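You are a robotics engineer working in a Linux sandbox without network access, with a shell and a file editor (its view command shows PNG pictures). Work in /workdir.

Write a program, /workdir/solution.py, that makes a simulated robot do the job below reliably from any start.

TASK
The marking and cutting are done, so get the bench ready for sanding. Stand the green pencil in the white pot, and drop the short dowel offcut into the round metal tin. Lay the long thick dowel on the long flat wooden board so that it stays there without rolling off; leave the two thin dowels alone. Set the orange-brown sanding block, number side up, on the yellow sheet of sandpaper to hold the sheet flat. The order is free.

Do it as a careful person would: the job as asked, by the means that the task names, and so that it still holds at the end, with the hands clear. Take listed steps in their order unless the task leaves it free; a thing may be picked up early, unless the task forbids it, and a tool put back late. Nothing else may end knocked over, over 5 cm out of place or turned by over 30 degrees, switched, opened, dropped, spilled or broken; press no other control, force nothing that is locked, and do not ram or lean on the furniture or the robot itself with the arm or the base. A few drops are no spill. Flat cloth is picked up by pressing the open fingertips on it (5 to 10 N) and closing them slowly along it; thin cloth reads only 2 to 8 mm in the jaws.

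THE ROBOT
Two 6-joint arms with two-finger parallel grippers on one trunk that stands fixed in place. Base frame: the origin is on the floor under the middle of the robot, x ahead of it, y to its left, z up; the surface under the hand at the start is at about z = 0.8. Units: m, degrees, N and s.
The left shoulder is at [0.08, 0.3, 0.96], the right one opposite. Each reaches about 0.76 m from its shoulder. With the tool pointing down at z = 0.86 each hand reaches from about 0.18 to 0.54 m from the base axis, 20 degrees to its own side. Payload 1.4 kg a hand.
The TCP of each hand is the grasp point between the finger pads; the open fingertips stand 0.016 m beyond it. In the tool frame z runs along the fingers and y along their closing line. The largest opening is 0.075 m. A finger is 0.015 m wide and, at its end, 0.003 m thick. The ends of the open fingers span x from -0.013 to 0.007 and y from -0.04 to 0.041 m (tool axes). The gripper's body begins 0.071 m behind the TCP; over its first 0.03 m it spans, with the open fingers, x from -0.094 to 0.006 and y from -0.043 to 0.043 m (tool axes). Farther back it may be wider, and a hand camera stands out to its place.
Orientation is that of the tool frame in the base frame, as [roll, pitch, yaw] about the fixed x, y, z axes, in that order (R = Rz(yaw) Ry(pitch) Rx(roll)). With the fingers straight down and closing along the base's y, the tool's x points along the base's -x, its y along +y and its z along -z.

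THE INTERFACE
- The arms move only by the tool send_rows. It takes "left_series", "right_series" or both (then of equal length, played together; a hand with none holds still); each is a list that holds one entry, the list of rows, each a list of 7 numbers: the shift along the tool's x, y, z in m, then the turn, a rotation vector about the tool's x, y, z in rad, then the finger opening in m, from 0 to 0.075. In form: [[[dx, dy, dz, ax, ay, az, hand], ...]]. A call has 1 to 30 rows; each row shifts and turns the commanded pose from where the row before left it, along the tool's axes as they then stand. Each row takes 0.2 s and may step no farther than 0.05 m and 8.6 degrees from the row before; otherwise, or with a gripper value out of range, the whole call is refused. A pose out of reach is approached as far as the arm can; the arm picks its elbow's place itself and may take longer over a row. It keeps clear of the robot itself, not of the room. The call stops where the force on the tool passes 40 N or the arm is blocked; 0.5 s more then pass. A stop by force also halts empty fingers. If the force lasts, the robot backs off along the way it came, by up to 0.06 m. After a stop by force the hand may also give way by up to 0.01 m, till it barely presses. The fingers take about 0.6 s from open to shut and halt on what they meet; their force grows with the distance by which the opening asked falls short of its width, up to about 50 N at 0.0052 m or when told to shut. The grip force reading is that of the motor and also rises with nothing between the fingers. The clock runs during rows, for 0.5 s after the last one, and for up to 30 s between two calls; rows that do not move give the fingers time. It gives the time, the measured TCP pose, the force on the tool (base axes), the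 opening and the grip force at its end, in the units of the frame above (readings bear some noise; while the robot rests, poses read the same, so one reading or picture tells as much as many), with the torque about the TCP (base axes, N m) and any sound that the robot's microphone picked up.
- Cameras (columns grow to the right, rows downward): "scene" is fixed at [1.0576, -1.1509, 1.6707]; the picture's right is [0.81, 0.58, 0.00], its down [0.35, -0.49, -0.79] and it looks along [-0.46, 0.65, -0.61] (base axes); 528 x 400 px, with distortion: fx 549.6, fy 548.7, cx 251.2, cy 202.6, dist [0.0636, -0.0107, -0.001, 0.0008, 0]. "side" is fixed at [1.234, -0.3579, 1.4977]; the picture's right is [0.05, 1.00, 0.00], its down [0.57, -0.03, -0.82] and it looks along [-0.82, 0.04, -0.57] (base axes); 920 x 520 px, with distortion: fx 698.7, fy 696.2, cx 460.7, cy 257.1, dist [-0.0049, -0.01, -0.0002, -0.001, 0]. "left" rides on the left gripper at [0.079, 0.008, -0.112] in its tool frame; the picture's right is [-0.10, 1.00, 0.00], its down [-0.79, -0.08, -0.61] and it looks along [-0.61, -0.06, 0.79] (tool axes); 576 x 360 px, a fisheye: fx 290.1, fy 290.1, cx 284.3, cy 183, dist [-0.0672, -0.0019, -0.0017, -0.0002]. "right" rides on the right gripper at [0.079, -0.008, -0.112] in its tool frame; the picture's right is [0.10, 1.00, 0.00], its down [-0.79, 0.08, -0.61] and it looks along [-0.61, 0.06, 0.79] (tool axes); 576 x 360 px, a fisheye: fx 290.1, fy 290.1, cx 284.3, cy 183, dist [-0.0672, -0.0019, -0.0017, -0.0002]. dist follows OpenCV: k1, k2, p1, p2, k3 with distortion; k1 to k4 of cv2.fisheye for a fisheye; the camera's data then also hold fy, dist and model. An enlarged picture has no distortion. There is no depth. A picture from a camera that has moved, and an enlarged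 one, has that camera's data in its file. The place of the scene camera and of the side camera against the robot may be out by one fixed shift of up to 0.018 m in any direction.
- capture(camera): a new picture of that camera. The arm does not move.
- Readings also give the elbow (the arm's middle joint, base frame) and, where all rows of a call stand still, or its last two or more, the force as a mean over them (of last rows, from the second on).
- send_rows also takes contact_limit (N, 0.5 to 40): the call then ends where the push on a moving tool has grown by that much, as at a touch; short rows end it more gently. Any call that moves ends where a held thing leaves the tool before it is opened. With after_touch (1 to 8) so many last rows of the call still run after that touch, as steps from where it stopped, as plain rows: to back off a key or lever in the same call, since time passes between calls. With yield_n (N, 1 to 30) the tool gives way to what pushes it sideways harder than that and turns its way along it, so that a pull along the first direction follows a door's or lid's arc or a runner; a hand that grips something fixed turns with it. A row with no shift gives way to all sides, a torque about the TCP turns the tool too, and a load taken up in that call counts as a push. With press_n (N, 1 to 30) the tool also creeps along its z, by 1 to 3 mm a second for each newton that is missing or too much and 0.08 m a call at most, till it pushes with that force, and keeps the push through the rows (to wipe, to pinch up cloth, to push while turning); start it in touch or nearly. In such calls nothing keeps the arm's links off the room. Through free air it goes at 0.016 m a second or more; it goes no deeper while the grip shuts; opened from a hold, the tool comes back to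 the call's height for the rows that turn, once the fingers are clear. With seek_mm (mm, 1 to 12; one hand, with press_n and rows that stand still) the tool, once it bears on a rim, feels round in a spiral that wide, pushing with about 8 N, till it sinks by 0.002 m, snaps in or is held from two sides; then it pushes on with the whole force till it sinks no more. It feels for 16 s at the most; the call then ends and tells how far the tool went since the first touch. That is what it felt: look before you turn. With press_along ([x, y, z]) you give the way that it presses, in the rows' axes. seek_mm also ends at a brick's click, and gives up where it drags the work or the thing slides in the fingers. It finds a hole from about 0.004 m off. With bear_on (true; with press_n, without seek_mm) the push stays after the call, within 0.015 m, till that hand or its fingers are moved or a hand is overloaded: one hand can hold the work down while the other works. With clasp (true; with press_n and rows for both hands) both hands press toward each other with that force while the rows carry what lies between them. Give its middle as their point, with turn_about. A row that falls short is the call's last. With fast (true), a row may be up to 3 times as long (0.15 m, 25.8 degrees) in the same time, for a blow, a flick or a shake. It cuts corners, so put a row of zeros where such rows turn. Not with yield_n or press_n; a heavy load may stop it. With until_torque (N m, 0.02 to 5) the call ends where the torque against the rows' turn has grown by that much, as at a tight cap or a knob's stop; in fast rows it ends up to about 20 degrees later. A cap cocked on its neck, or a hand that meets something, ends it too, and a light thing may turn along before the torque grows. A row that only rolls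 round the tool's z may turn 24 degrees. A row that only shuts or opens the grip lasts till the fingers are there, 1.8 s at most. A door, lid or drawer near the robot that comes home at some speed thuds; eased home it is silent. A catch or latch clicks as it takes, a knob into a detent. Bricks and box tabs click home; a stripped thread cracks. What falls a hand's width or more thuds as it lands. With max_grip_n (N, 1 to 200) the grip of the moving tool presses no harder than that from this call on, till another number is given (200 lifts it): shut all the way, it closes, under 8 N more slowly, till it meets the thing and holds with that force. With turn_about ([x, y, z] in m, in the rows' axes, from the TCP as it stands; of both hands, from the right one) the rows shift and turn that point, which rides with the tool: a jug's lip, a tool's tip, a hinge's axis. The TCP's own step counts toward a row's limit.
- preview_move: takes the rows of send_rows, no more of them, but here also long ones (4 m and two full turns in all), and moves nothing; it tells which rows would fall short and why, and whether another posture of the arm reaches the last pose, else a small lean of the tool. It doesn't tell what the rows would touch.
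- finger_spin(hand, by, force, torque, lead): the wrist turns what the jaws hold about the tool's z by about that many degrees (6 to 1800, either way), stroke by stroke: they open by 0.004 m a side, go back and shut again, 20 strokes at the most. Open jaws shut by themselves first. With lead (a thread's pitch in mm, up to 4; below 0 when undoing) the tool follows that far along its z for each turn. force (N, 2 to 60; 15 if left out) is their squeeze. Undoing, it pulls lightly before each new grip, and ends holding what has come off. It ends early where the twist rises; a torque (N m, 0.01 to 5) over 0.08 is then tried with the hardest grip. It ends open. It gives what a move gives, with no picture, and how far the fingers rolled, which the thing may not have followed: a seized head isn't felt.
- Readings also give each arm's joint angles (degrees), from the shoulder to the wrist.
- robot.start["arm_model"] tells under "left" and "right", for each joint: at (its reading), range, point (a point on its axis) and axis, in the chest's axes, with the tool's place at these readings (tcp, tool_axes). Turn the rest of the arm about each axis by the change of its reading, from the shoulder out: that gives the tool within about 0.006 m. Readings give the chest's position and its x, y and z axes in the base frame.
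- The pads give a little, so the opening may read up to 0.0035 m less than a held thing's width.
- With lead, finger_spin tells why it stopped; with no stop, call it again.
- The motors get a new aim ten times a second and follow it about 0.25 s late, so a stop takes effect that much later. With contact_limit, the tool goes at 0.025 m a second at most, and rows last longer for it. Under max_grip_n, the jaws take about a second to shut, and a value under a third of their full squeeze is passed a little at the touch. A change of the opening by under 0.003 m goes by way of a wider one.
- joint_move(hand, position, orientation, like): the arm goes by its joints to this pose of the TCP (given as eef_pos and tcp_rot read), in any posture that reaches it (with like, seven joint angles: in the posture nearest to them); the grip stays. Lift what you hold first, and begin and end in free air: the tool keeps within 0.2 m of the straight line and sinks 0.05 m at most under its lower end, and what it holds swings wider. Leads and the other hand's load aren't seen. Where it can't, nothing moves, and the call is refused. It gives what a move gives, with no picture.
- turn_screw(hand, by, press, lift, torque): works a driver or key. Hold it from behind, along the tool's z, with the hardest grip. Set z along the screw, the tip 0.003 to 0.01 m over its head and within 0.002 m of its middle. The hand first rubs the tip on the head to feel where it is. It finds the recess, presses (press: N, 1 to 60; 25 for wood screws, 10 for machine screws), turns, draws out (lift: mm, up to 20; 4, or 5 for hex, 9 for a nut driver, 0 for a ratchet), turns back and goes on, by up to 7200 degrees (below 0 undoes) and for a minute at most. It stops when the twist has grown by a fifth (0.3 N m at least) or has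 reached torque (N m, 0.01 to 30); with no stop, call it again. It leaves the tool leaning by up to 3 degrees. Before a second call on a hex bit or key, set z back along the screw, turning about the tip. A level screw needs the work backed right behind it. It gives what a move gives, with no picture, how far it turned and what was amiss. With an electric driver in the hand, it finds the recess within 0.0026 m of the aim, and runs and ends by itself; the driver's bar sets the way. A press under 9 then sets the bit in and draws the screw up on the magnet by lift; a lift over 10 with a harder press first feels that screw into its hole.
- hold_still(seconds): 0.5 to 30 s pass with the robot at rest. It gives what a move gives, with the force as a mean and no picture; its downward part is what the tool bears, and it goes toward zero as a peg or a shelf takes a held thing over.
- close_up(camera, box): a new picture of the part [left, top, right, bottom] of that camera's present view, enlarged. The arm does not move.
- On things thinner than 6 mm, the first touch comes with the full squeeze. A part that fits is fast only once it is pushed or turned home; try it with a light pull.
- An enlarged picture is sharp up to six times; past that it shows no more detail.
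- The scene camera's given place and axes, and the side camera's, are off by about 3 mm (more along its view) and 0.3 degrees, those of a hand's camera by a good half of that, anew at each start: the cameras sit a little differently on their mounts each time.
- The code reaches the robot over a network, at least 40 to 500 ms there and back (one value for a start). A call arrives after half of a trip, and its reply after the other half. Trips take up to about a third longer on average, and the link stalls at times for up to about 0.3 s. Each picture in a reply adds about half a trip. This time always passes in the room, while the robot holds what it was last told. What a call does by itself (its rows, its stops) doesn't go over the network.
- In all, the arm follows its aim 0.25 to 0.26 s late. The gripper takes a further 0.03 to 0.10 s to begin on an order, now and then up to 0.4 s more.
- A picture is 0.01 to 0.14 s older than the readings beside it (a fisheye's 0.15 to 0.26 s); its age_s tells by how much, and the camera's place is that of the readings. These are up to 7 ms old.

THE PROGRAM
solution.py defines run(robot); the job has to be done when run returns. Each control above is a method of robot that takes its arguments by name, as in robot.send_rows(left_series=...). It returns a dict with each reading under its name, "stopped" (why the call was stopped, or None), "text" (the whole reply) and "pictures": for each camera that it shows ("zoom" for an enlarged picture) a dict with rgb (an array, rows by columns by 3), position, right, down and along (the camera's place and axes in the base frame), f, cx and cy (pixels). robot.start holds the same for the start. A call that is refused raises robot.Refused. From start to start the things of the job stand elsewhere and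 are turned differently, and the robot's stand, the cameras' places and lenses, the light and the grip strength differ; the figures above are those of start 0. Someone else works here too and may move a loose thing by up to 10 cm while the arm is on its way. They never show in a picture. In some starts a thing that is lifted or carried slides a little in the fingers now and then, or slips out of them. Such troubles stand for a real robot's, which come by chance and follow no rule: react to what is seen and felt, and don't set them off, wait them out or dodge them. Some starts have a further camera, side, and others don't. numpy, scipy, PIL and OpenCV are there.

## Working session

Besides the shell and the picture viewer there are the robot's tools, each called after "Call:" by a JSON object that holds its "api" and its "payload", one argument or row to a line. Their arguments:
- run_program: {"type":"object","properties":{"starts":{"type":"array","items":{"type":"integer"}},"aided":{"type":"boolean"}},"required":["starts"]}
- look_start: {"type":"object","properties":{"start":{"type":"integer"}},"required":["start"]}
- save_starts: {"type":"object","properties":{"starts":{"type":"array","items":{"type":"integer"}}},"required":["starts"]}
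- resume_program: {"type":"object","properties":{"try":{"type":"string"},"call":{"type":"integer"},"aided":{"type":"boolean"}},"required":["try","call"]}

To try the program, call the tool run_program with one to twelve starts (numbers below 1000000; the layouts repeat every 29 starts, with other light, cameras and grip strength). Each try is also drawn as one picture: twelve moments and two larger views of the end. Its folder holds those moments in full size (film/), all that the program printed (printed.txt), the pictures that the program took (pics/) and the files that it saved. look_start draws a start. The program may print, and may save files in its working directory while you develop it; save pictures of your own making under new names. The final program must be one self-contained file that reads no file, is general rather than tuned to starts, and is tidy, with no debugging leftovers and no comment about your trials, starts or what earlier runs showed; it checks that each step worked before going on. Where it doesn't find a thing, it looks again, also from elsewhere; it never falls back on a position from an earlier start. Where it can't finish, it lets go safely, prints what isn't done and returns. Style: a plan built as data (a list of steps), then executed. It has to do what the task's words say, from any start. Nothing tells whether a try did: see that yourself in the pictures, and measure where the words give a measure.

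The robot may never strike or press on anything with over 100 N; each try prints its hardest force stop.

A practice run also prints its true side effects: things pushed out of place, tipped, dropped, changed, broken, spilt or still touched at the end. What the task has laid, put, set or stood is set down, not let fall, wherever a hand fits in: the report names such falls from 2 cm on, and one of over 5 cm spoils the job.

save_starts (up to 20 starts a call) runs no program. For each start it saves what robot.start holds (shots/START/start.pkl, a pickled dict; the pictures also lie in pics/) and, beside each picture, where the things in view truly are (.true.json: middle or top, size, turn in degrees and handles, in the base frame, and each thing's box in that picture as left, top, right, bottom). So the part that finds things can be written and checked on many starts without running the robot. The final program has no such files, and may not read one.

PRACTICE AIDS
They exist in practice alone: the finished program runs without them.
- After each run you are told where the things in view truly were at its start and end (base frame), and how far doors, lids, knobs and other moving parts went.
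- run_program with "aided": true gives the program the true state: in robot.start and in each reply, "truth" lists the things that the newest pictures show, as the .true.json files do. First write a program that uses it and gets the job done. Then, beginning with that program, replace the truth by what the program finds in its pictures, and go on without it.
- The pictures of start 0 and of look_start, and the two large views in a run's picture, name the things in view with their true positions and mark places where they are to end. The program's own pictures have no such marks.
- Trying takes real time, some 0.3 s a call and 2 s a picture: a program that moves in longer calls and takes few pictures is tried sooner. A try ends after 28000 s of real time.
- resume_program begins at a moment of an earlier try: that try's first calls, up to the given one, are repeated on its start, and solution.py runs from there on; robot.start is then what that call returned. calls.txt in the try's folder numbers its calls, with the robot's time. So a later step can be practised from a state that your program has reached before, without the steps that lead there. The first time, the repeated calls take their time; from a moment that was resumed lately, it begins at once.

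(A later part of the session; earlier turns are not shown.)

```bash
cd /workdir; sed -n 1000,1400p solution.py
```

```text
def detours(world, hand, start, goal):
    """Series of postures that lead from one to another: directly, or over things at several heights."""
    heights = world.tool(hand, np.array([start, goal])).p[:, 2]
    levels = [heights, *(np.maximum(heights, heights.min() + up) for up in (0.02, 0.04, 0.07, 0.11, 0.16, 0.22, 0.28)),
              heights + 0.03, heights + 0.07, heights + (0.07, 0), heights + (0, 0.05)]
    ways = [[raised(world, hand, end, level - z) for end, z, level in zip((start, goal), heights, pair) if level > z]
            for pair in levels]
    # Where the wrist turns much, it may do so early or late, or over the parking place.
    for first, last in [way for way in ways if len(way) == 2]:
        ways += [[first, np.r_[first[:3], last[3:]], last], [first, np.r_[last[:3], first[3:]], last]]
    ways += [[way[0], PARKED, way[1]] for way in ways if len(way) == 2]
    return [[start, *way, goal] for way in ways]


def route(world, hand, goal, opening):
    """A short way to a posture that keeps well clear of everything, as close-set postures, or None.

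    Where there is none, an empty hand first draws back along its fingers, and then also gives up some margin."""
    start, tool, load = world.joints[hand], world.tool(hand), world.loads[hand]
    needed = min(0.004, slack(world, hand, np.array([start, goal]), opening, load).min() - 0.003)
    best, least = None, np.inf
    for retreat, leeway in [(0.0, 0.0)] if load else [(0.0, 0.0), (0.06, 0.0), (0.03, 0.01)]:
        first = np.clip(world.reach(hand, tool.shifted(-retreat * tool.R[:, 2])), JOINT_LOW, JOINT_HIGH)
        for stops in detours(world, hand, first, goal) if best is None else ():
            path = np.vstack([between(a, b) for a, b in zip([start, *stops], stops)])
            steps = np.gradient(way_along(world.tool(hand, path)))
            if steps.sum() < least:
                spare = slack(world, hand, path, opening, load)
                cost = steps @ (1 + 40 * ramp(-spare, -ENOUGH, 0) ** 2)
                if spare.min() >= needed - leeway and cost < least:
                    best, least = path, cost
    return best


# ---------------------------------------------------------------- where to take hold and where to let go

class Options:
    """Tool poses to choose from, each with a cost and the shift to the pose that it is approached from."""

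    def __init__(self, tools, costs, backs):
        self.tools, self.costs, self.backs = tools, costs, np.broadcast_to(backs, tools.p.shape)

    def ranked(self, world, hand, opening, load=None, touching=(), limit=np.inf, count=120):
        """The reachable and free ones, as (cost, tool, back), cheapest first."""
        joints = np.stack([world.reach(hand, self.tools.shifted(part * self.backs)) for part in (0, 0.4, 1)], 1)
        room = joint_room(joints).min(1)
        costs = np.where(room > 2, self.costs + 4 * ramp(-room, -14, -2) ** 2, np.inf)
        order, found = np.argsort(costs)[:(costs < limit).sum()], []
        for batch in np.array_split(order, range(count, len(order), count))[:6]:
            if len(batch) and not (found and costs[batch[0]] > min(found)[0]):
                spare = slack(world, hand, joints[batch].reshape(-1, 6), opening, load, touching).reshape(-1, 3).min(1)
                found += [(costs[k] + 4 * ramp(-s, -0.01, 0) ** 2, k) for k, s in zip(batch, spare) if s > 0]
        return [(cost, self.tools[k], self.backs[k]) for cost, k in sorted(found) if cost < limit]


def combinations(*values):
    return [column.ravel() for column in np.meshgrid(*values)]


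def grips(pose, name, yaw, tilt, roll, along, depth, gap, costs, rise=0.0):
    """Tool poses that straddle a thing: its middle line lies at least depth beyond the TCP, and the fingertips stay
    gap above what it rests on. Yaw and along refer to the thing's own x axis."""
    kind = KINDS[name]
    R = pose.R @ Rotation.from_euler("ZX", np.c_[yaw, roll], degrees=True).as_matrix() @ tool_axes(0 * yaw, tilt)
    tips = box((-0.008, -kind.opening / 2, TIP), (0.007, kind.opening / 2, TIP))
    lowest = (R[:, 2] @ tips.T).min(1)
    depth = np.maximum(depth, (gap - kind.size[2] / 2 - rise - lowest) / -R[:, 2, 2])
    tools = Pose(pose.out(along[:, None] * (1, 0, 0)) + np.outer(rise, UP) - depth[:, None] * R[:, :, 2], R)
    return Options(tools, costs, (kind.size[2] + 0.035) * unit(UP - 0.7 * R[:, :, 2]))


def dowel_grips(pose):
    yaw, tilt, roll, along = combinations([0, 180], [0, -10, 10], np.arange(-20, 21, 10), [0, -0.01, 0.01])
    costs = (tilt / 15) ** 2 + (roll / 12) ** 2 + (along / 0.007) ** 2
    return grips(pose, "dowel", yaw, tilt, roll, along, 0.005, 0.004, costs)


def pencil_grips(pose):
    yaw, tilt, roll, along = combinations([0, 180], np.arange(-45, 46, 15), [0, -8, 8], [-0.055, -0.04, 0.04, 0.055])
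    costs = (tilt / 35) ** 2 + (roll / 4) ** 2 + 0.3 * (abs(along) > 0.05)
    return grips(pose, "pencil", yaw, tilt, roll, along, 0.0, -0.004, costs)


def offcut_grips(pose):
    yaw, tilt, roll, rise = combinations(np.arange(0, 360, 10), [-15, 0, 15, 25, 35, 42, 48, 53, 56, 59],
                                         [0, -10, 10, -20, 20], [0.001, 0.006, 0.013])
    costs = (tilt / 35) ** 2 + (roll / 6) ** 2 + (rise / 0.009) ** 2
    if abs(pose.R[2, 2]) < 0.5:
        costs += 12 * np.sin(np.radians(2 * yaw)) ** 2
    level = flat_pose(*pose.p, heading(pose.R[:, 1]))
    return grips(level, "offcut", yaw, tilt, roll, 0 * yaw, 0.004, 0.004, costs, rise)


def block_grips(pose):
    yaw, tilt, roll, along = combinations([0, 180], [-40, -30, -15, 0, 15, 30, 40, 48, 52], np.arange(-15, 16, 5),
                                          [0, -0.02, 0.02, -0.038, 0.038])
    costs = (tilt / 35) ** 2 + (roll / 4) ** 2 + (along / 0.03) ** 2
    return grips(pose, "block", yaw, tilt, roll, along, 0.004, 0.004, costs)


def level_spots(support, height, grip, yaw, x, y, costs, lift):
    """Tool poses that put a thing level at (x, y, yaw) in its support's frame."""
    places = Pose(np.c_[x, y, np.full(len(x), height)], turn(np.outer(np.radians(yaw), UP)))
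    return Options(support @ places @ grip, costs, UP * lift)


def along_board(board, grip):
    x = np.array([0, -0.025, 0.025])
    height = (KINDS["board"].size[2] + KINDS["dowel"].size[2]) / 2
    return level_spots(board, height, grip, 0 * x, x, 0 * x, (x / 0.025) ** 2, 0.028)


def onto_sheet(sheet, grip):
    yaw, x, y = combinations(np.arange(0, 360, 10), [0, -0.01, 0.01], [0, -0.012, 0.012])
    costs = 3 * np.sin(np.radians(yaw)) ** 2 + (np.hypot(x, y) / 0.012) ** 2
    gap = 0.003  # so as not to drag the sheet
    return level_spots(sheet, KINDS["block"].size[2] / 2 + gap, grip, yaw, x, y, costs, 0.042)


def into_tin(tin, grip):
    """The offcut hangs in or just over the tin, whichever way up."""
    yaw, tilt, height, inward = combinations(np.arange(-180, 180, 15), [0, 15, 30, 40, 50, 60],
                                             [-0.005, 0.015, 0.03, 0.045, 0.06], [0, 0.012])
    R = tool_axes(yaw, tilt)
    middles = tin.p + np.outer(height, UP) - inward[:, None] * unit(R[:, :, 2] * (1, 1, 0))
    costs = (tilt / 60) ** 2 + 30 * height + 40 * inward
    backs = (0.08 - height)[:, None] * (UP - 0.3 * R[:, :, 2] * (1, 1, 0))
    return Options(Pose(middles - R @ grip.inverse().p, R), costs, backs)


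def into_pot(pot, grip):
    """The pencil's longer free end goes down to the pot's floor, upright or leaning a little."""
    lean, way, spin = combinations([0, 8, 15, 22], np.arange(0, 360, 45), np.arange(0, 360, 12))
    keep = (lean > 0) | (way == 0)
    lean, way, spin = np.radians([lean[keep], way[keep], spin[keep]])
    end = np.sign(grip.p[0])
    tipped = turn(lean[:, None] * np.c_[-np.sin(way), np.cos(way), 0 * way])
    R = tipped @ turn(np.outer(spin, UP)) @ turn([0, -end * np.pi / 2, 0])
    upward, depth = tipped[:, :, 2], KINDS["pot"].size[2] / 2 - POT_FLOOR
    middles = pot.p + upward * (KINDS["pencil"].size[0] / 2 - depth / upward[:, 2:])
    return Options(Pose(middles, R) @ grip, (np.degrees(lean) / 14) ** 2, upward * 0.128)


def onto_bench(origin, grip):
    """Back on the bench, at or near the pose that the thing was taken from."""
    yaw, x, y = combinations([0, -20, 20], *[np.arange(-0.06, 0.061, 0.02)] * 2)
    turned = Pose(origin.p + np.c_[x, y, 0 * x], turn(np.outer(np.radians(yaw), UP)) @ origin.R)
    return Options(turned @ grip, (yaw / 20) ** 2 + (np.hypot(x, y) / 0.03) ** 2, UP * 0.03)


def pokes(face):
    """Tool poses with the shut fingertips just before a point on an upright face; its frame's x points inward."""
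    yaw, tilt, spin = combinations(np.arange(-70, 71, 10), np.arange(25, 61, 5), [0, -45, 45, -90, 90])
    R = tool_axes(yaw, tilt) @ turn(np.outer(np.radians(spin), UP))
    tips = box((-0.008, -0.003, TIP), (0.007, 0.003, TIP))
    foremost = np.einsum("nij,nj->ni", R, tips[(R[:, 0] @ tips.T).argmax(1)])
    tools = face @ Pose((-POKE_GAP, 0, 0) - foremost, R)
    backs = 0.04 * UP - 0.01 * face.R[:, 0] - 0.02 * tools.R[:, :, 2]
    return Options(tools, (tilt / 45) ** 2 + (spin / 90) ** 2, backs)


def views_onto(point):
    """Tool poses from which the hand's camera looks as steeply as may be down on a point, past the fingers."""
    way, slant, spin, aside, distance = combinations(np.arange(-90, 91, 30), np.arange(0, 51, 10),
                                                     np.arange(0, 360, 20), np.radians([15, 25]), [0.19, 0.23, 0.28])
    sight = tool_axes(way, slant)
    R = sight @ turn(np.outer(np.radians(spin), UP)) @ turn(np.outer(aside, (0, 1, 0)))
    return Options(Pose(point - distance[:, None] * sight[:, :, 2] - R @ CAMERA_PLACE, R), (slant / 15) ** 2, 0.0)


Choice = namedtuple("Choice", "cost hand tool back")


def choose_spot(world, step, hand, grip, limit=np.inf):
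    """The best way to put down a thing held with this grip, or None."""
    kind = KINDS[step.thing]
    ranked = step.spots(world.pose(step.target), grip).ranked(
        world, hand, kind.width + 0.014, (step.thing, grip), step.rests_on, limit, 30)
    return Choice(ranked[0][0], hand, *ranked[0][1:]) if ranked else None


def choose_grip(world, step, pose=None):
    """The best way to take a thing so that it can also be put where the step wants it, or None."""
    pose, best = pose or world.pose(step.thing), Choice(np.inf, None, None, None)
    for hand in HANDS:
        for cost, tool, back in step.grips(pose).ranked(world, hand, KINDS[step.thing].opening, None,
                                                        (step.thing, "bench"), best.cost):
            spot = cost < best.cost and choose_spot(world, step, hand, pose.inverse() @ tool, best.cost - cost)
            if spot:
                best = Choice(cost + spot.cost, hand, tool, back)
    return best if best.hand else None


Clasp = namedtuple("Clasp", "cost faces pokes motion")


def choose_clasp(world, step, present):
    """How to slide a block between both hands' fingertips to where it is easier to grip than now, or None."""
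    name, best = step.thing, Clasp(present.cost if present else np.inf, None, None, None)
    pose, half = world.pose(name), KINDS[name].size[0] / 2
    frame = flat_pose(*pose.p, heading(pose.R[:, 0]) % 180)
    faces = {"right": frame @ flat_pose(-half, 0.012, 0.002), "left": frame @ flat_pose(half, 0.012, 0.002, 180)}
    starts = {hand: pokes(faces[hand]).ranked(world, hand, 0.0)[:15] for hand in HANDS}
    for inward, angle in itertools.product((0.0, 0.04, 0.07, 0.1), (0, -15, 15, -30, 30)):
        parts = np.linspace(0, 1, 20)
        motion = pose.nudged(np.outer(parts, (-inward, 0, 0, 0, 0, np.radians(angle)))) @ pose.inverse()
        outcome = (motion @ pose)[-1]
        grip = choose_grip(world, step, outcome)
        on_sheet = abs(world.pose("sheet").into(outcome.out(KINDS[name].dots))) < KINDS["sheet"].size / 2
        cost = (grip.cost if grip else np.inf) + 10 * inward + abs(angle) / 20 + 5 * on_sheet[:, :2].all(1).any()
        chosen, imagined = {}, copy.copy(world)
        for hand in HANDS if cost < best.cost else ():
            for poke_cost, tool, back in starts[hand]:
                joints = world.reach(hand, motion @ tool)
                spare = slack(imagined, hand, joints[::3], 0.0, (name, pose.inverse() @ tool), ("bench", "robot"))
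                if joint_room(joints).min() > 2 and spare.min() > np.clip(spare[0] - 0.002, 0, 0.005):
                    chosen[hand] = Choice(poke_cost, hand, tool, back)
                    imagined.joints = {**world.joints, hand: joints[0]}
                    break
        if len(chosen) == len(HANDS):
            best = Clasp(cost, faces, chosen, motion)
    return best if best.pokes else None


# ---------------------------------------------------------------- moving and looking

class Trouble(Exception):
    """An attempt cannot go on as planned."""


SETBACKS = (Trouble, LookupError, ValueError)  # the last two: a thing that is not known, a fit without a solution
FRICTION = np.radians([0.16, 0.58, 0.2, 0.1, 0.15, 0.15])  # how far a moving joint trails its command
PRESSING = 0.018  # a command this far ahead of the tool means that something is in the way


def read_pose(hand, joints):
    """The tool pose that the robot reports at these joint readings."""
    return Pose(SHOULDER[hand]) @ link_poses(joints)[5] @ TOOL_AT_ZERO


def resample(postures, marks, wanted):
    return np.stack([np.interp(wanted, marks, column) for column in postures.T], -1)


class Rig:
    """The robot, driven by where its tools truly are."""

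    def __init__(self, robot):
        self.robot, self.world = robot, World()
        self.fixed_cameras = [camera for camera in ("scene", "side") if camera in robot.start["pictures"]]
        self.note(robot.start)
        self.aims, self.openings = dict(self.world.joints), dict.fromkeys(HANDS, OPEN)
        self.drags = dict.fromkeys(HANDS, np.zeros(6))  # the way that each joint last moved

    def note(self, reply):
        for hand in HANDS:
            turned = Rotation.from_euler("xyz", reply[f"{hand}_tcp_rot"], degrees=True)
            tool = Pose(reply[f"{hand}_eef_pos"] - SHOULDER[hand], turned.as_matrix())
            self.world.move_arm(hand, joints_for(tool), reply[f"{hand}_width"])

    def send(self, aims):
        """Command each named hand's postures, one a row and in step, with the present openings."""
        rows = {hand: np.vstack([self.aims[hand], postures]) for hand, postures in aims.items()}
        steps = np.max([np.diff(way_along(read_pose(hand, rows[hand]))) for hand in rows], axis=0)
        marks = np.r_[0, np.cumsum(np.ceil(steps / 0.042))]
        for first in range(0, int(marks[-1]), 30):
            wanted = np.arange(first, min(first + 30, marks[-1]) + 1)
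            self.play({hand: resample(rows[hand], marks, wanted) for hand in rows})

    def play(self, rows, **options):
        """One call of the robot; a stop or a lost load raises Trouble."""
        series = {}
        for hand, postures in rows.items():
            poses = read_pose(hand, postures)
            steps = poses[:-1].inverse() @ poses[1:]
            openings = np.full(len(steps.p), self.openings[hand])
            series[f"{hand}_series"] = [np.c_[steps.p, rotvec(steps.R), openings].tolist()]
        try:
            reply = self.robot.send_rows(**series, **options)
        except self.robot.Refused as refusal:
            raise Trouble(f"a move was refused ({refusal})") from refusal
        self.note(reply)
        stopped = reply["stopped"] or next((key for key in reply if "out of reach" in key), None)
        for hand, postures in rows.items():
            self.aims[hand] = postures[-1]
            if stopped:
                self.aims[hand], self.drags[hand] = self.world.joints[hand], np.zeros(6)
            load = self.world.loads[hand]
            if load and not self.holds(hand, load[0]):
                self.world.lose_track(self.world.lose_hold(hand))
                raise Trouble(f"the {load[0]} slipped out of the fingers")
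        if stopped:
            raise Trouble(stopped)

    def follow(self, hand, path, speed, keep_bias, friction=FRICTION):
        """Move through close-set postures, starting and ending gently, with the command ahead by the friction.

        What the command is ahead beyond that is kept or let fade."""
        way = way_along(read_pose(hand, path))
        count = int(np.ceil(1.3 * way[-1] / (0.2 * speed)))
        pace = np.minimum(1.6 * np.sin((np.arange(count) + 0.5) / count * np.pi), 1)
        parts = np.cumsum(pace) / pace.sum()
        rows = resample(path, way, parts * way[-1])
        last, drag, aims = self.world.joints[hand], self.drags[hand], []
        bias = self.aims[hand] - last - friction * drag
        for row, part in zip(rows, parts):
            drag, last = np.clip(drag + (row - last) / np.radians(0.2), -1, 1), row
            aims.append(row + friction * drag + bias * (1 if keep_bias else 1 - part))
        self.drags[hand] = drag
        self.send({hand: np.clip(aims + aims[-1:], JOINT_LOW, JOINT_HIGH)})

    def travel(self, hand, goal):
        """Go to a posture by a free way."""
        for _ in range(2):
            path = route(self.world, hand, goal, max(self.world.widths[hand], self.openings[hand]))
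            if path is None:
                raise Trouble(f"there is no free way for the {hand} hand")
            self.follow(hand, path, 0.12 if self.world.loads[hand] else 0.17, keep_bias=False)
            if np.linalg.norm(self.lead(hand)) < 0.03:
                return
            self.aims[hand] = self.world.joints[hand]

    def glide(self, hand, tool, speed=0.06, friction=FRICTION):
        """Go straight to a tool pose."""
        start = self.world.tool(hand)
        line = start.nudged(np.outer(np.linspace(0, 1, 15), tool.minus(start)))
        self.follow(hand, np.clip(self.world.reach(hand, line), JOINT_LOW, JOINT_HIGH), speed, True, friction)

    def in_step(self, tools):
        """Take both hands through their tool poses together."""
        aims = {hand: self.world.reach(hand, tools[hand]) + self.aims[hand] - self.world.joints[hand] for hand in tools}
        self.send({hand: np.clip(aims[hand], JOINT_LOW, JOINT_HIGH) for hand in aims})

    def shift(self, hand, by, speed=0.06):
        """Go straight by that much, or as far as the joints allow."""
        line = self.world.tool(hand).shifted(np.outer(np.linspace(0, 1, 15), by))
        room = joint_room(self.world.reach(hand, line))
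        allowed = np.minimum.accumulate(room) >= min(0, room[0])
        self.glide(hand, Pose(line.p[allowed][-1], line.R), speed)

    def lead(self, hand):
        """How far the command lies ahead of the tool."""
        return read_pose(hand, self.aims[hand]).p - read_pose(hand, self.world.joints[hand]).p

    def settle(self, hand, tool, tolerance, sideways=np.inf):
        """Go straight to a tool pose and work off what is left, but not against a hindrance. Returns the miss.

        Along the closing line the tolerance may be tighter."""
        for boldness in (1, 0.6, 0.4, 0.3, 0.2, 0.2):
            self.glide(hand, tool, 0.04, boldness * FRICTION)
            miss = tool.p - self.world.tool(hand).p
            arrived = np.linalg.norm(miss) < tolerance and abs(miss @ tool.R[:, 1]) < sideways
            if arrived or self.lead(hand) @ unit(miss) > PRESSING:
                break
        return np.linalg.norm(miss)

    def ease(self, hand):
        """Stop pushing: command the posture that the arm has."""
        self.drags[hand] = np.zeros(6)
        self.send({hand: [self.world.joints[hand]] * 2})

    def withdraw(self, hand):
        """Stop pushing, and draw the hand up and back till it is over the job's things."""
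        tool = self.world.tool(hand)
        if tool.p[2] < OVERHEAD_Z - 0.01:
            way = unit(UP - 0.5 * tool.R[:, 2])
            self.ease(hand)
            self.shift(hand, way * min(0.07, (OVERHEAD_Z - tool.p[2]) / way[2]))
            self.travel(hand, overhead(self.world, hand, self.world.tool(hand)))

    def jaws(self, hand, opening, rows=3, force=200):
        self.openings[hand] = float(np.clip(opening, 0, OPEN))
        self.play({hand: np.tile(self.aims[hand], (1 + rows, 1))}, max_grip_n=force)

    def holds(self, hand, name):
        return abs(self.world.widths[hand] - KINDS[name].width + 0.001) < 0.004

    def look(self, camera, wanted=()):
        return self.world.observe(camera, self.robot.capture(camera=camera)["pictures"][camera], wanted)

    def park(self, *hands):
        for hand in hands:
            if abs(self.world.joints[hand] - PARKED).max() > 0.05:
                self.travel(hand, PARKED)


# ---------------------------------------------------------------- finding things

LOOKOUTS = {"right": np.radians([(0, 13, -5, 74, 0, 0), (-22, 36, -34, 76, 0, 0), (21, 30, -23, 73, 0, -25)]),
            "left": np.radians([(-24, 31, -28, 79, 0, 0), (-35, 35, -25, 68, 0, 25)])}


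def survey(rig):
    """Look the bench over with every camera, which also tells how the arms truly stand."""
    world = rig.world
    for hand in HANDS:
        rig.shift(hand, UP * 0.1, 0.15)
        rig.follow(hand, between(world.joints[hand], PARKED), 0.17, keep_bias=False)
    for camera in itertools.chain(rig.fixed_cameras, tour(rig, reversed(HANDS))):
```

```bash
cd /workdir; sed -n 1400,1776p solution.py
```

```text
    for camera in itertools.chain(rig.fixed_cameras, tour(rig, reversed(HANDS))):
        sought = [name for name in KINDS if name in world.astray or KINDS[name].long]
        rig.look(camera, [name for name in sought if camera not in HANDS or name not in BYSTANDERS])


def tour(rig, hands):
    """Take the hands to their lookouts, yielding the camera at each."""
    for hand in hands:
        for lookout in LOOKOUTS[hand]:
            rig.travel(hand, lookout)
            yield hand
        rig.park(hand)


def viewpoints(rig, names):
    """Cameras to seek things with, one after the other; the hands move only as the need arises."""
    world = rig.world
    yield from rig.fixed_cameras
    rig.park(*HANDS)
    yield from rig.fixed_cameras
    for name in filter(world.knows, sorted(names)):
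        top = world.pose(name).p + UP * KINDS[name].size[2] / 2
        views = [Choice(cost, hand, tool, back) for hand in HANDS if not world.loads[hand]
                 for cost, tool, back in views_onto(top).ranked(world, hand, OPEN)[:1]]
        if views:
            _, hand, tool, _ = min(views, key=lambda view: view.cost)
            rig.travel(hand, world.reach(hand, tool))
            yield hand
            rig.park(hand)
    yield from tour(rig, HANDS)


def sight(rig, names, cameras):
    """Look till each of the things has been seen; returns those that no camera showed."""
    unseen = set(names)
    for camera in cameras if unseen else ():
        unseen -= rig.look(camera, [name for name in KINDS if name in unseen]).seen
        if not unseen:
            break
    return unseen


def find(rig, *names):
    """Make sure of where things are now: near their last places first, then anywhere on the bench."""
    for _ in range(2):
        names = sight(rig, names, viewpoints(rig, names))
        if not names:
            return
        for name in names:
            rig.world.lose_track(name)
    raise Trouble(f"the {' and the '.join(sorted(names))} cannot be found")


# ---------------------------------------------------------------- taking and placing

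AWKWARD = 7.0  # the cost of a grip from which a thing is better moved first
SQUEEZE = 0.03  # how far the soft arms are sent into a thing to clasp it with a few newtons
LIGHT_GRIP = 8


def glance(rig, hands, name):
    """Look at a thing and at all that a shove could have brought into the hands' way. Returns what is amiss."""
    world = rig.world
    unseen = {name} | {other for other in world.anchors.keys() - {*BYSTANDERS, "sheet"} for hand in hands
                       if not (KINDS[other].long or world.holder(other))
                       and np.linalg.norm((world.pose(other).p - world.tool(hand).p)[:2]) < 0.22}
    doubted = {name}
    for camera in (*hands, *rig.fixed_cameras):
        if unseen or camera in hands:
            view = rig.look(camera, [name] if camera in hands else [other for other in KINDS if other in unseen])
            unseen -= {other for other in view.seen if not (camera in hands and KINDS[other].long)}
            doubted |= view.doubted
    return (unseen & doubted) - world.vouched


def look_into(rig, amiss):
    """Find things that seemed amiss; those that have not moved are vouched for from then on."""
    world = rig.world
    believed = {name: world.pose(name) for name in amiss}
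    find(rig, *amiss)
    world.vouched |= {name for name in amiss if apart(name, believed[name], world.pose(name)) < 0.012}


def close_in(rig, name, choices, stages):
    """Bring hands toward the tool poses chosen at a thing, looking round before and after each stage.

    Returns how little the thing has moved since the choice; where too much has changed, backs off and returns None."""
    world, planned, hands = rig.world, rig.world.pose(name), [choice.hand for choice in choices]
    for _, hand, tool, back in choices:
        rig.travel(hand, overhead(world, hand, tool.shifted(back)))
    for part in (*stages, None):
        amiss = glance(rig, hands, name)
        moved = world.pose(name) @ planned.inverse()
        if amiss or apart(name, world.pose(name), planned) > 0.012 or not all(
                is_free(world, hand, moved @ tool, back, rig.openings[hand], (name, "bench"))
                for _, hand, tool, back in choices):
            break
        if part is None:
            return moved
        if any(rig.settle(hand, (moved @ tool).shifted(part * back), 0.004) > 0.009 for _, hand, tool, back in choices):
            break
    for hand in hands:
        rig.withdraw(hand)
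    rig.park(*hands)
    look_into(rig, amiss)
    find(rig, name)
    return None


def slide(rig, name, clasp):
    """Slide a thing over the bench between both hands' fingertips."""
    world, planned = rig.world, rig.world.pose(name)
    for hand in HANDS:
        rig.jaws(hand, 0.0)
    moved = close_in(rig, name, clasp.pokes.values(), (1.0, 0.5, 0.0))
    if moved:
        squeeze = np.r_[np.linspace(0, 1, 8), np.ones(len(clasp.motion.p)), np.linspace(1, 0, 8)] * SQUEEZE
        motion = moved @ clasp.motion[np.clip(np.arange(len(squeeze)) - 8, 0, len(clasp.motion.p) - 1)]
        rig.in_step({hand: motion @ poke.tool.shifted(np.outer(squeeze, clasp.faces[hand].R[:, 0]))
                     for hand, poke in clasp.pokes.items()})
        world.put(name, motion[-1] @ planned)
        for hand in HANDS:
            rig.shift(hand, 0.06 * unit(UP - world.tool(hand).R[:, 2]))
        rig.park(*HANDS)
        find(rig, name)


def hover(rig, step):
    """Bring an open hand close over the thing, wherever that is moved to meanwhile. Returns the grip to take."""
    world, name, slides = rig.world, step.thing, step.slides
    for _ in range(6 + slides):
        choice = choose_grip(world, step)
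        clasp = slides and (choice is None or choice.cost > AWKWARD) and choose_clasp(world, step, choice)
        if clasp:
            slide(rig, name, clasp)
            slides -= 1
        elif choice:
            rig.park(other_hand(choice.hand))
            rig.jaws(choice.hand, KINDS[name].opening)
            moved = close_in(rig, name, [choice], (1.0, 0.65))
            if moved:
                return choice._replace(tool=moved @ choice.tool)
        else:
            raise Trouble(f"the {name} cannot be gripped where it is")
    raise Trouble(f"the hand does not get over the {name}")


def pick(rig, step):
    """Take the step's thing and lift it a little. Returns the hand that holds it."""
    world, name = rig.world, step.thing
    world.vouched.clear()
    find(rig, name, step.target)
    _, hand, tool, back = hover(rig, step)
    for part, tolerance, sideways in ((0.45, 0.004, 0.0015), (0.2, 0.005, 0.002), (0.0, 0.003, 0.002)):
        if rig.settle(hand, tool.shifted(part * back), tolerance, sideways) > 0.009:
            raise Trouble(f"the fingers do not get down round the {name}")
    rig.jaws(hand, 0.0, 5)
    if not rig.holds(hand, name):
        raise Trouble(f"the fingers missed the {name}")
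    tool = world.tool(hand)
    world.put(name, world.pose(name).shifted(-tool.R[:, 1] * tool.into(world.pose(name).p)[1]))
    world.origins[name] = world.pose(name)
    world.take_hold(hand, name)
    rig.ease(hand)
    rig.shift(hand, 0.045 * unit(back))
    rig.look(hand, [name])
    if step.target in HOLLOW:
        rig.travel(hand, overhead(world, hand, world.tool(hand)))
    return hand


def place(rig, step, hand):
    """Bring the held thing to its target, wherever that is moved to meanwhile, and let go of it there."""
    world, name, target = rig.world, step.thing, step.target
    world.vouched.clear()
    for _ in range(8):
        choice = choose_spot(world, step, hand, world.loads[hand][1])
        if choice is None:
            raise Trouble(f"the {target} cannot be reached with the {name}")
        goal = world.pose(target).inverse() @ choice.tool @ world.loads[hand][1].inverse()
        rig.travel(hand, world.reach(hand, choice.tool.shifted(choice.back)))
        amiss = glance(rig, [hand], target)
        if amiss:
            look_into(rig, amiss)
            continue
        for camera in (hand, *rig.fixed_cameras) if step.watched else ():
            rig.look(camera, [name])
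        planned = world.pose(target)
        tool = planned @ goal @ world.loads[hand][1]
        if np.linalg.norm(tool.minus(choice.tool) * (1, 1, 1, 0.1, 0.1, 0.1)) > 0.008 or not is_free(
                world, hand, tool, choice.back, KINDS[name].width + 0.014, step.rests_on):
            continue
        bring_close(rig, hand, tool, choice.back)
        sight(rig, [target], (hand, *rig.fixed_cameras))
        if apart(target, world.pose(target), planned) < 0.015:
            lower(rig, hand, tool, choice.back)
            return let_go(rig, hand, choice.back, target in HOLLOW)
        rig.shift(hand, choice.back)
    raise Trouble(f"the {name} cannot be lined up with the {target}")


def short_of(rig, hand, tool, back):
    """How much of the way in to a tool pose is left."""
    return (rig.world.tool(hand).p - tool.p) @ unit(back)


def bring_close(rig, hand, tool, back):
    """Line the held thing up with its way in, and take it most of that way."""
    for left, tolerance in ((np.linalg.norm(back), 0.007), (0.014, 0.009)):
        rig.settle(hand, tool.shifted(unit(back) * min(left, short_of(rig, hand, tool, back))), tolerance)


def lower(rig, hand, tool, back):
    """Ease the held thing down to where it is let go, or till it bears on something just short of there."""
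    for near_enough in (0.001, 0.002, 0.004, 0.006, 0.008):
        left = short_of(rig, hand, tool, back)
        if left < near_enough or rig.lead(hand) @ unit(back) < -PRESSING:
            break
        rig.glide(hand, rig.world.tool(hand).shifted(-left * unit(back)), 0.02)
    if short_of(rig, hand, tool, back) > 0.03:
        raise Trouble(f"something is in the way of the {rig.world.loads[hand][0]}")
    rig.ease(hand)


def let_go(rig, hand, back, in_vessel=False):
    """Slacken the grip, open just enough to keep the thing from rolling, then wider, and draw the hand away."""
    world = rig.world
    rig.jaws(hand, 0.0, 4, LIGHT_GRIP)
    name = world.lose_hold(hand)
    if in_vessel:
        world.forget(name)
    rig.jaws(hand, KINDS[name].width + 0.006, 8, LIGHT_GRIP)
    rig.jaws(hand, KINDS[name].width + 0.016, 5)
    rig.shift(hand, 0.08 * unit(back if in_vessel else UP - 0.7 * world.tool(hand).R[:, 2]))
    rig.look(hand)


def put_back(rig, hand):
    """Set the held thing down on the bench again: where it came from, or else right below."""
    world = rig.world
    name, grip = world.loads[hand]
    spots = onto_bench(world.origins[name], grip).ranked(world, hand, KINDS[name].width + 0.014, (name, grip),
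                                                         ("bench",))
    try:
        for _, tool, back in spots[:1]:
            rig.travel(hand, world.reach(hand, tool.shifted(back)))
            bring_close(rig, hand, tool, back)
            lower(rig, hand, tool, back)
    except Trouble as trouble:
        print(f"While putting the {name} back: {trouble}")
    if world.loads[hand]:
        height = world.pose(name).out(KINDS[name].body.corners)[:, 2].min() - BENCH_Z
        for _ in range(int(height / 0.01)):
            if rig.settle(hand, world.tool(hand).shifted(-UP * 0.01), 0.004) > 0.004:
                break
        world.lose_track(name)
        let_go(rig, hand, UP)


def clear_hands(rig):
    """Put down what is held, draw the hands back from the work and park them."""
    world = rig.world
    for hand in HANDS * 2:
        try:
            if world.loads[hand]:
                put_back(rig, hand)
            elif world.widths[hand] > rig.openings[hand] + 0.002:
                rig.jaws(hand, world.widths[hand] + 0.012)
            rig.withdraw(hand)
            rig.park(hand)
        except SETBACKS as trouble:
            print(f"While clearing the {hand} hand: {trouble}")


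# ---------------------------------------------------------------- the job

WARM, GREEN, DARK = np.array([1, 0, -1]), np.array([-1, 1, 0]), np.array([-0.25, -0.25, 0])


def shows_patch(rig, name, hue, area):
    """Whether some camera shows such a patch on the thing's top or in its mouth."""
    for camera in viewpoints(rig, [name]):
        view = rig.look(camera, [name])
        if name in view.seen and rig.world.patch_area(view, name, hue) > area:
            return True
    return False


def resting_place(rig, name, support):
    """A thing's pose in its support's frame, or None while it is still moving."""
    world, poses = rig.world, []
    for _ in range(2):
        rig.note(rig.robot.hold_still(seconds=1.5))
        world.lose_track(name)
        find(rig, name, support)
        poses.append(world.pose(support).inverse() @ world.pose(name))
    return poses[1] if apart(name, *poses) < 0.012 else None


def dowel_lies_on_board(rig):
    place, half = resting_place(rig, "dowel", "board"), KINDS["board"].size / 2
    if place is None:
        return False
    ends = place.out(np.outer([-1, 1], (half[0], 0, 0)))
    return abs(place.p[0]) < 0.1 and (abs(ends[:, 1]) < half[1] - 0.012).all() and (ends[:, 2] > half[2]).all()


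def block_lies_on_sheet(rig):
    place = resting_place(rig, "block", "sheet")
    return place is not None and (abs(place.p[:2]) < 0.022).all() and shows_patch(rig, "block", DARK, 4e-5)


def is_inside(rig, name, vessel, hue):
    """Whether a thing that has left the bench shows in the vessel's mouth."""
    inside = name in rig.world.astray and shows_patch(rig, vessel, hue, 6e-5)
    if inside:
        rig.world.forget(name)
    return inside


def offcut_is_in_tin(rig):
    return is_inside(rig, "offcut", "tin", WARM)


def pencil_is_in_pot(rig):
    return is_inside(rig, "pencil", "pot", GREEN)


# rests_on: what the thing may touch as it is put down; watched: it is looked at again in the fingers before that;
# slides: how often it may be slid over the bench to where it can be gripped.
Step = namedtuple("Step", "words thing target grips spots check rests_on watched slides", defaults=((), False, 0))
PLAN = [
    Step("lay the thick dowel on the board", "dowel", "board", dowel_grips, along_board, dowel_lies_on_board,
         rests_on=("board",)),
    Step("drop the offcut into the tin", "offcut", "tin", offcut_grips, into_tin, offcut_is_in_tin),
    Step("set the sanding block on the sandpaper", "block", "sheet", block_grips, onto_sheet, block_lies_on_sheet,
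         rests_on=("bench",), watched=True, slides=3),
    Step("stand the pencil in the pot", "pencil", "pot", pencil_grips, into_pot, pencil_is_in_pot, watched=True),
]
ATTEMPTS = 3
ROUNDS = 3


def succeeds(rig, words, action):
    """Run an action that tells whether it worked; after trouble, the hands are cleared."""
    try:
        return action(rig)
    except SETBACKS as trouble:
        print(f"While trying to {words}: {trouble}")
        clear_hands(rig)
        return False


def carry_out(rig, step):
    """Try a step till its check holds."""
    def attempt(rig):
        hand = pick(rig, step)
        place(rig, step, hand)
        rig.park(hand)

    for _ in range(ATTEMPTS):
        succeeds(rig, step.words, attempt)
        if succeeds(rig, step.words, step.check):
            break


def run(robot):
    rig, left = Rig(robot), PLAN
    succeeds(rig, "look the bench over", survey)
    for _ in range(ROUNDS):
        for step in left:
            carry_out(rig, step)
        left = [step for step in PLAN if not succeeds(rig, step.words, step.check)]
        if not left:
            break
    clear_hands(rig)
    print("Not done: " + "; ".join(step.words for step in left) if left else "The bench is ready for sanding.")
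```

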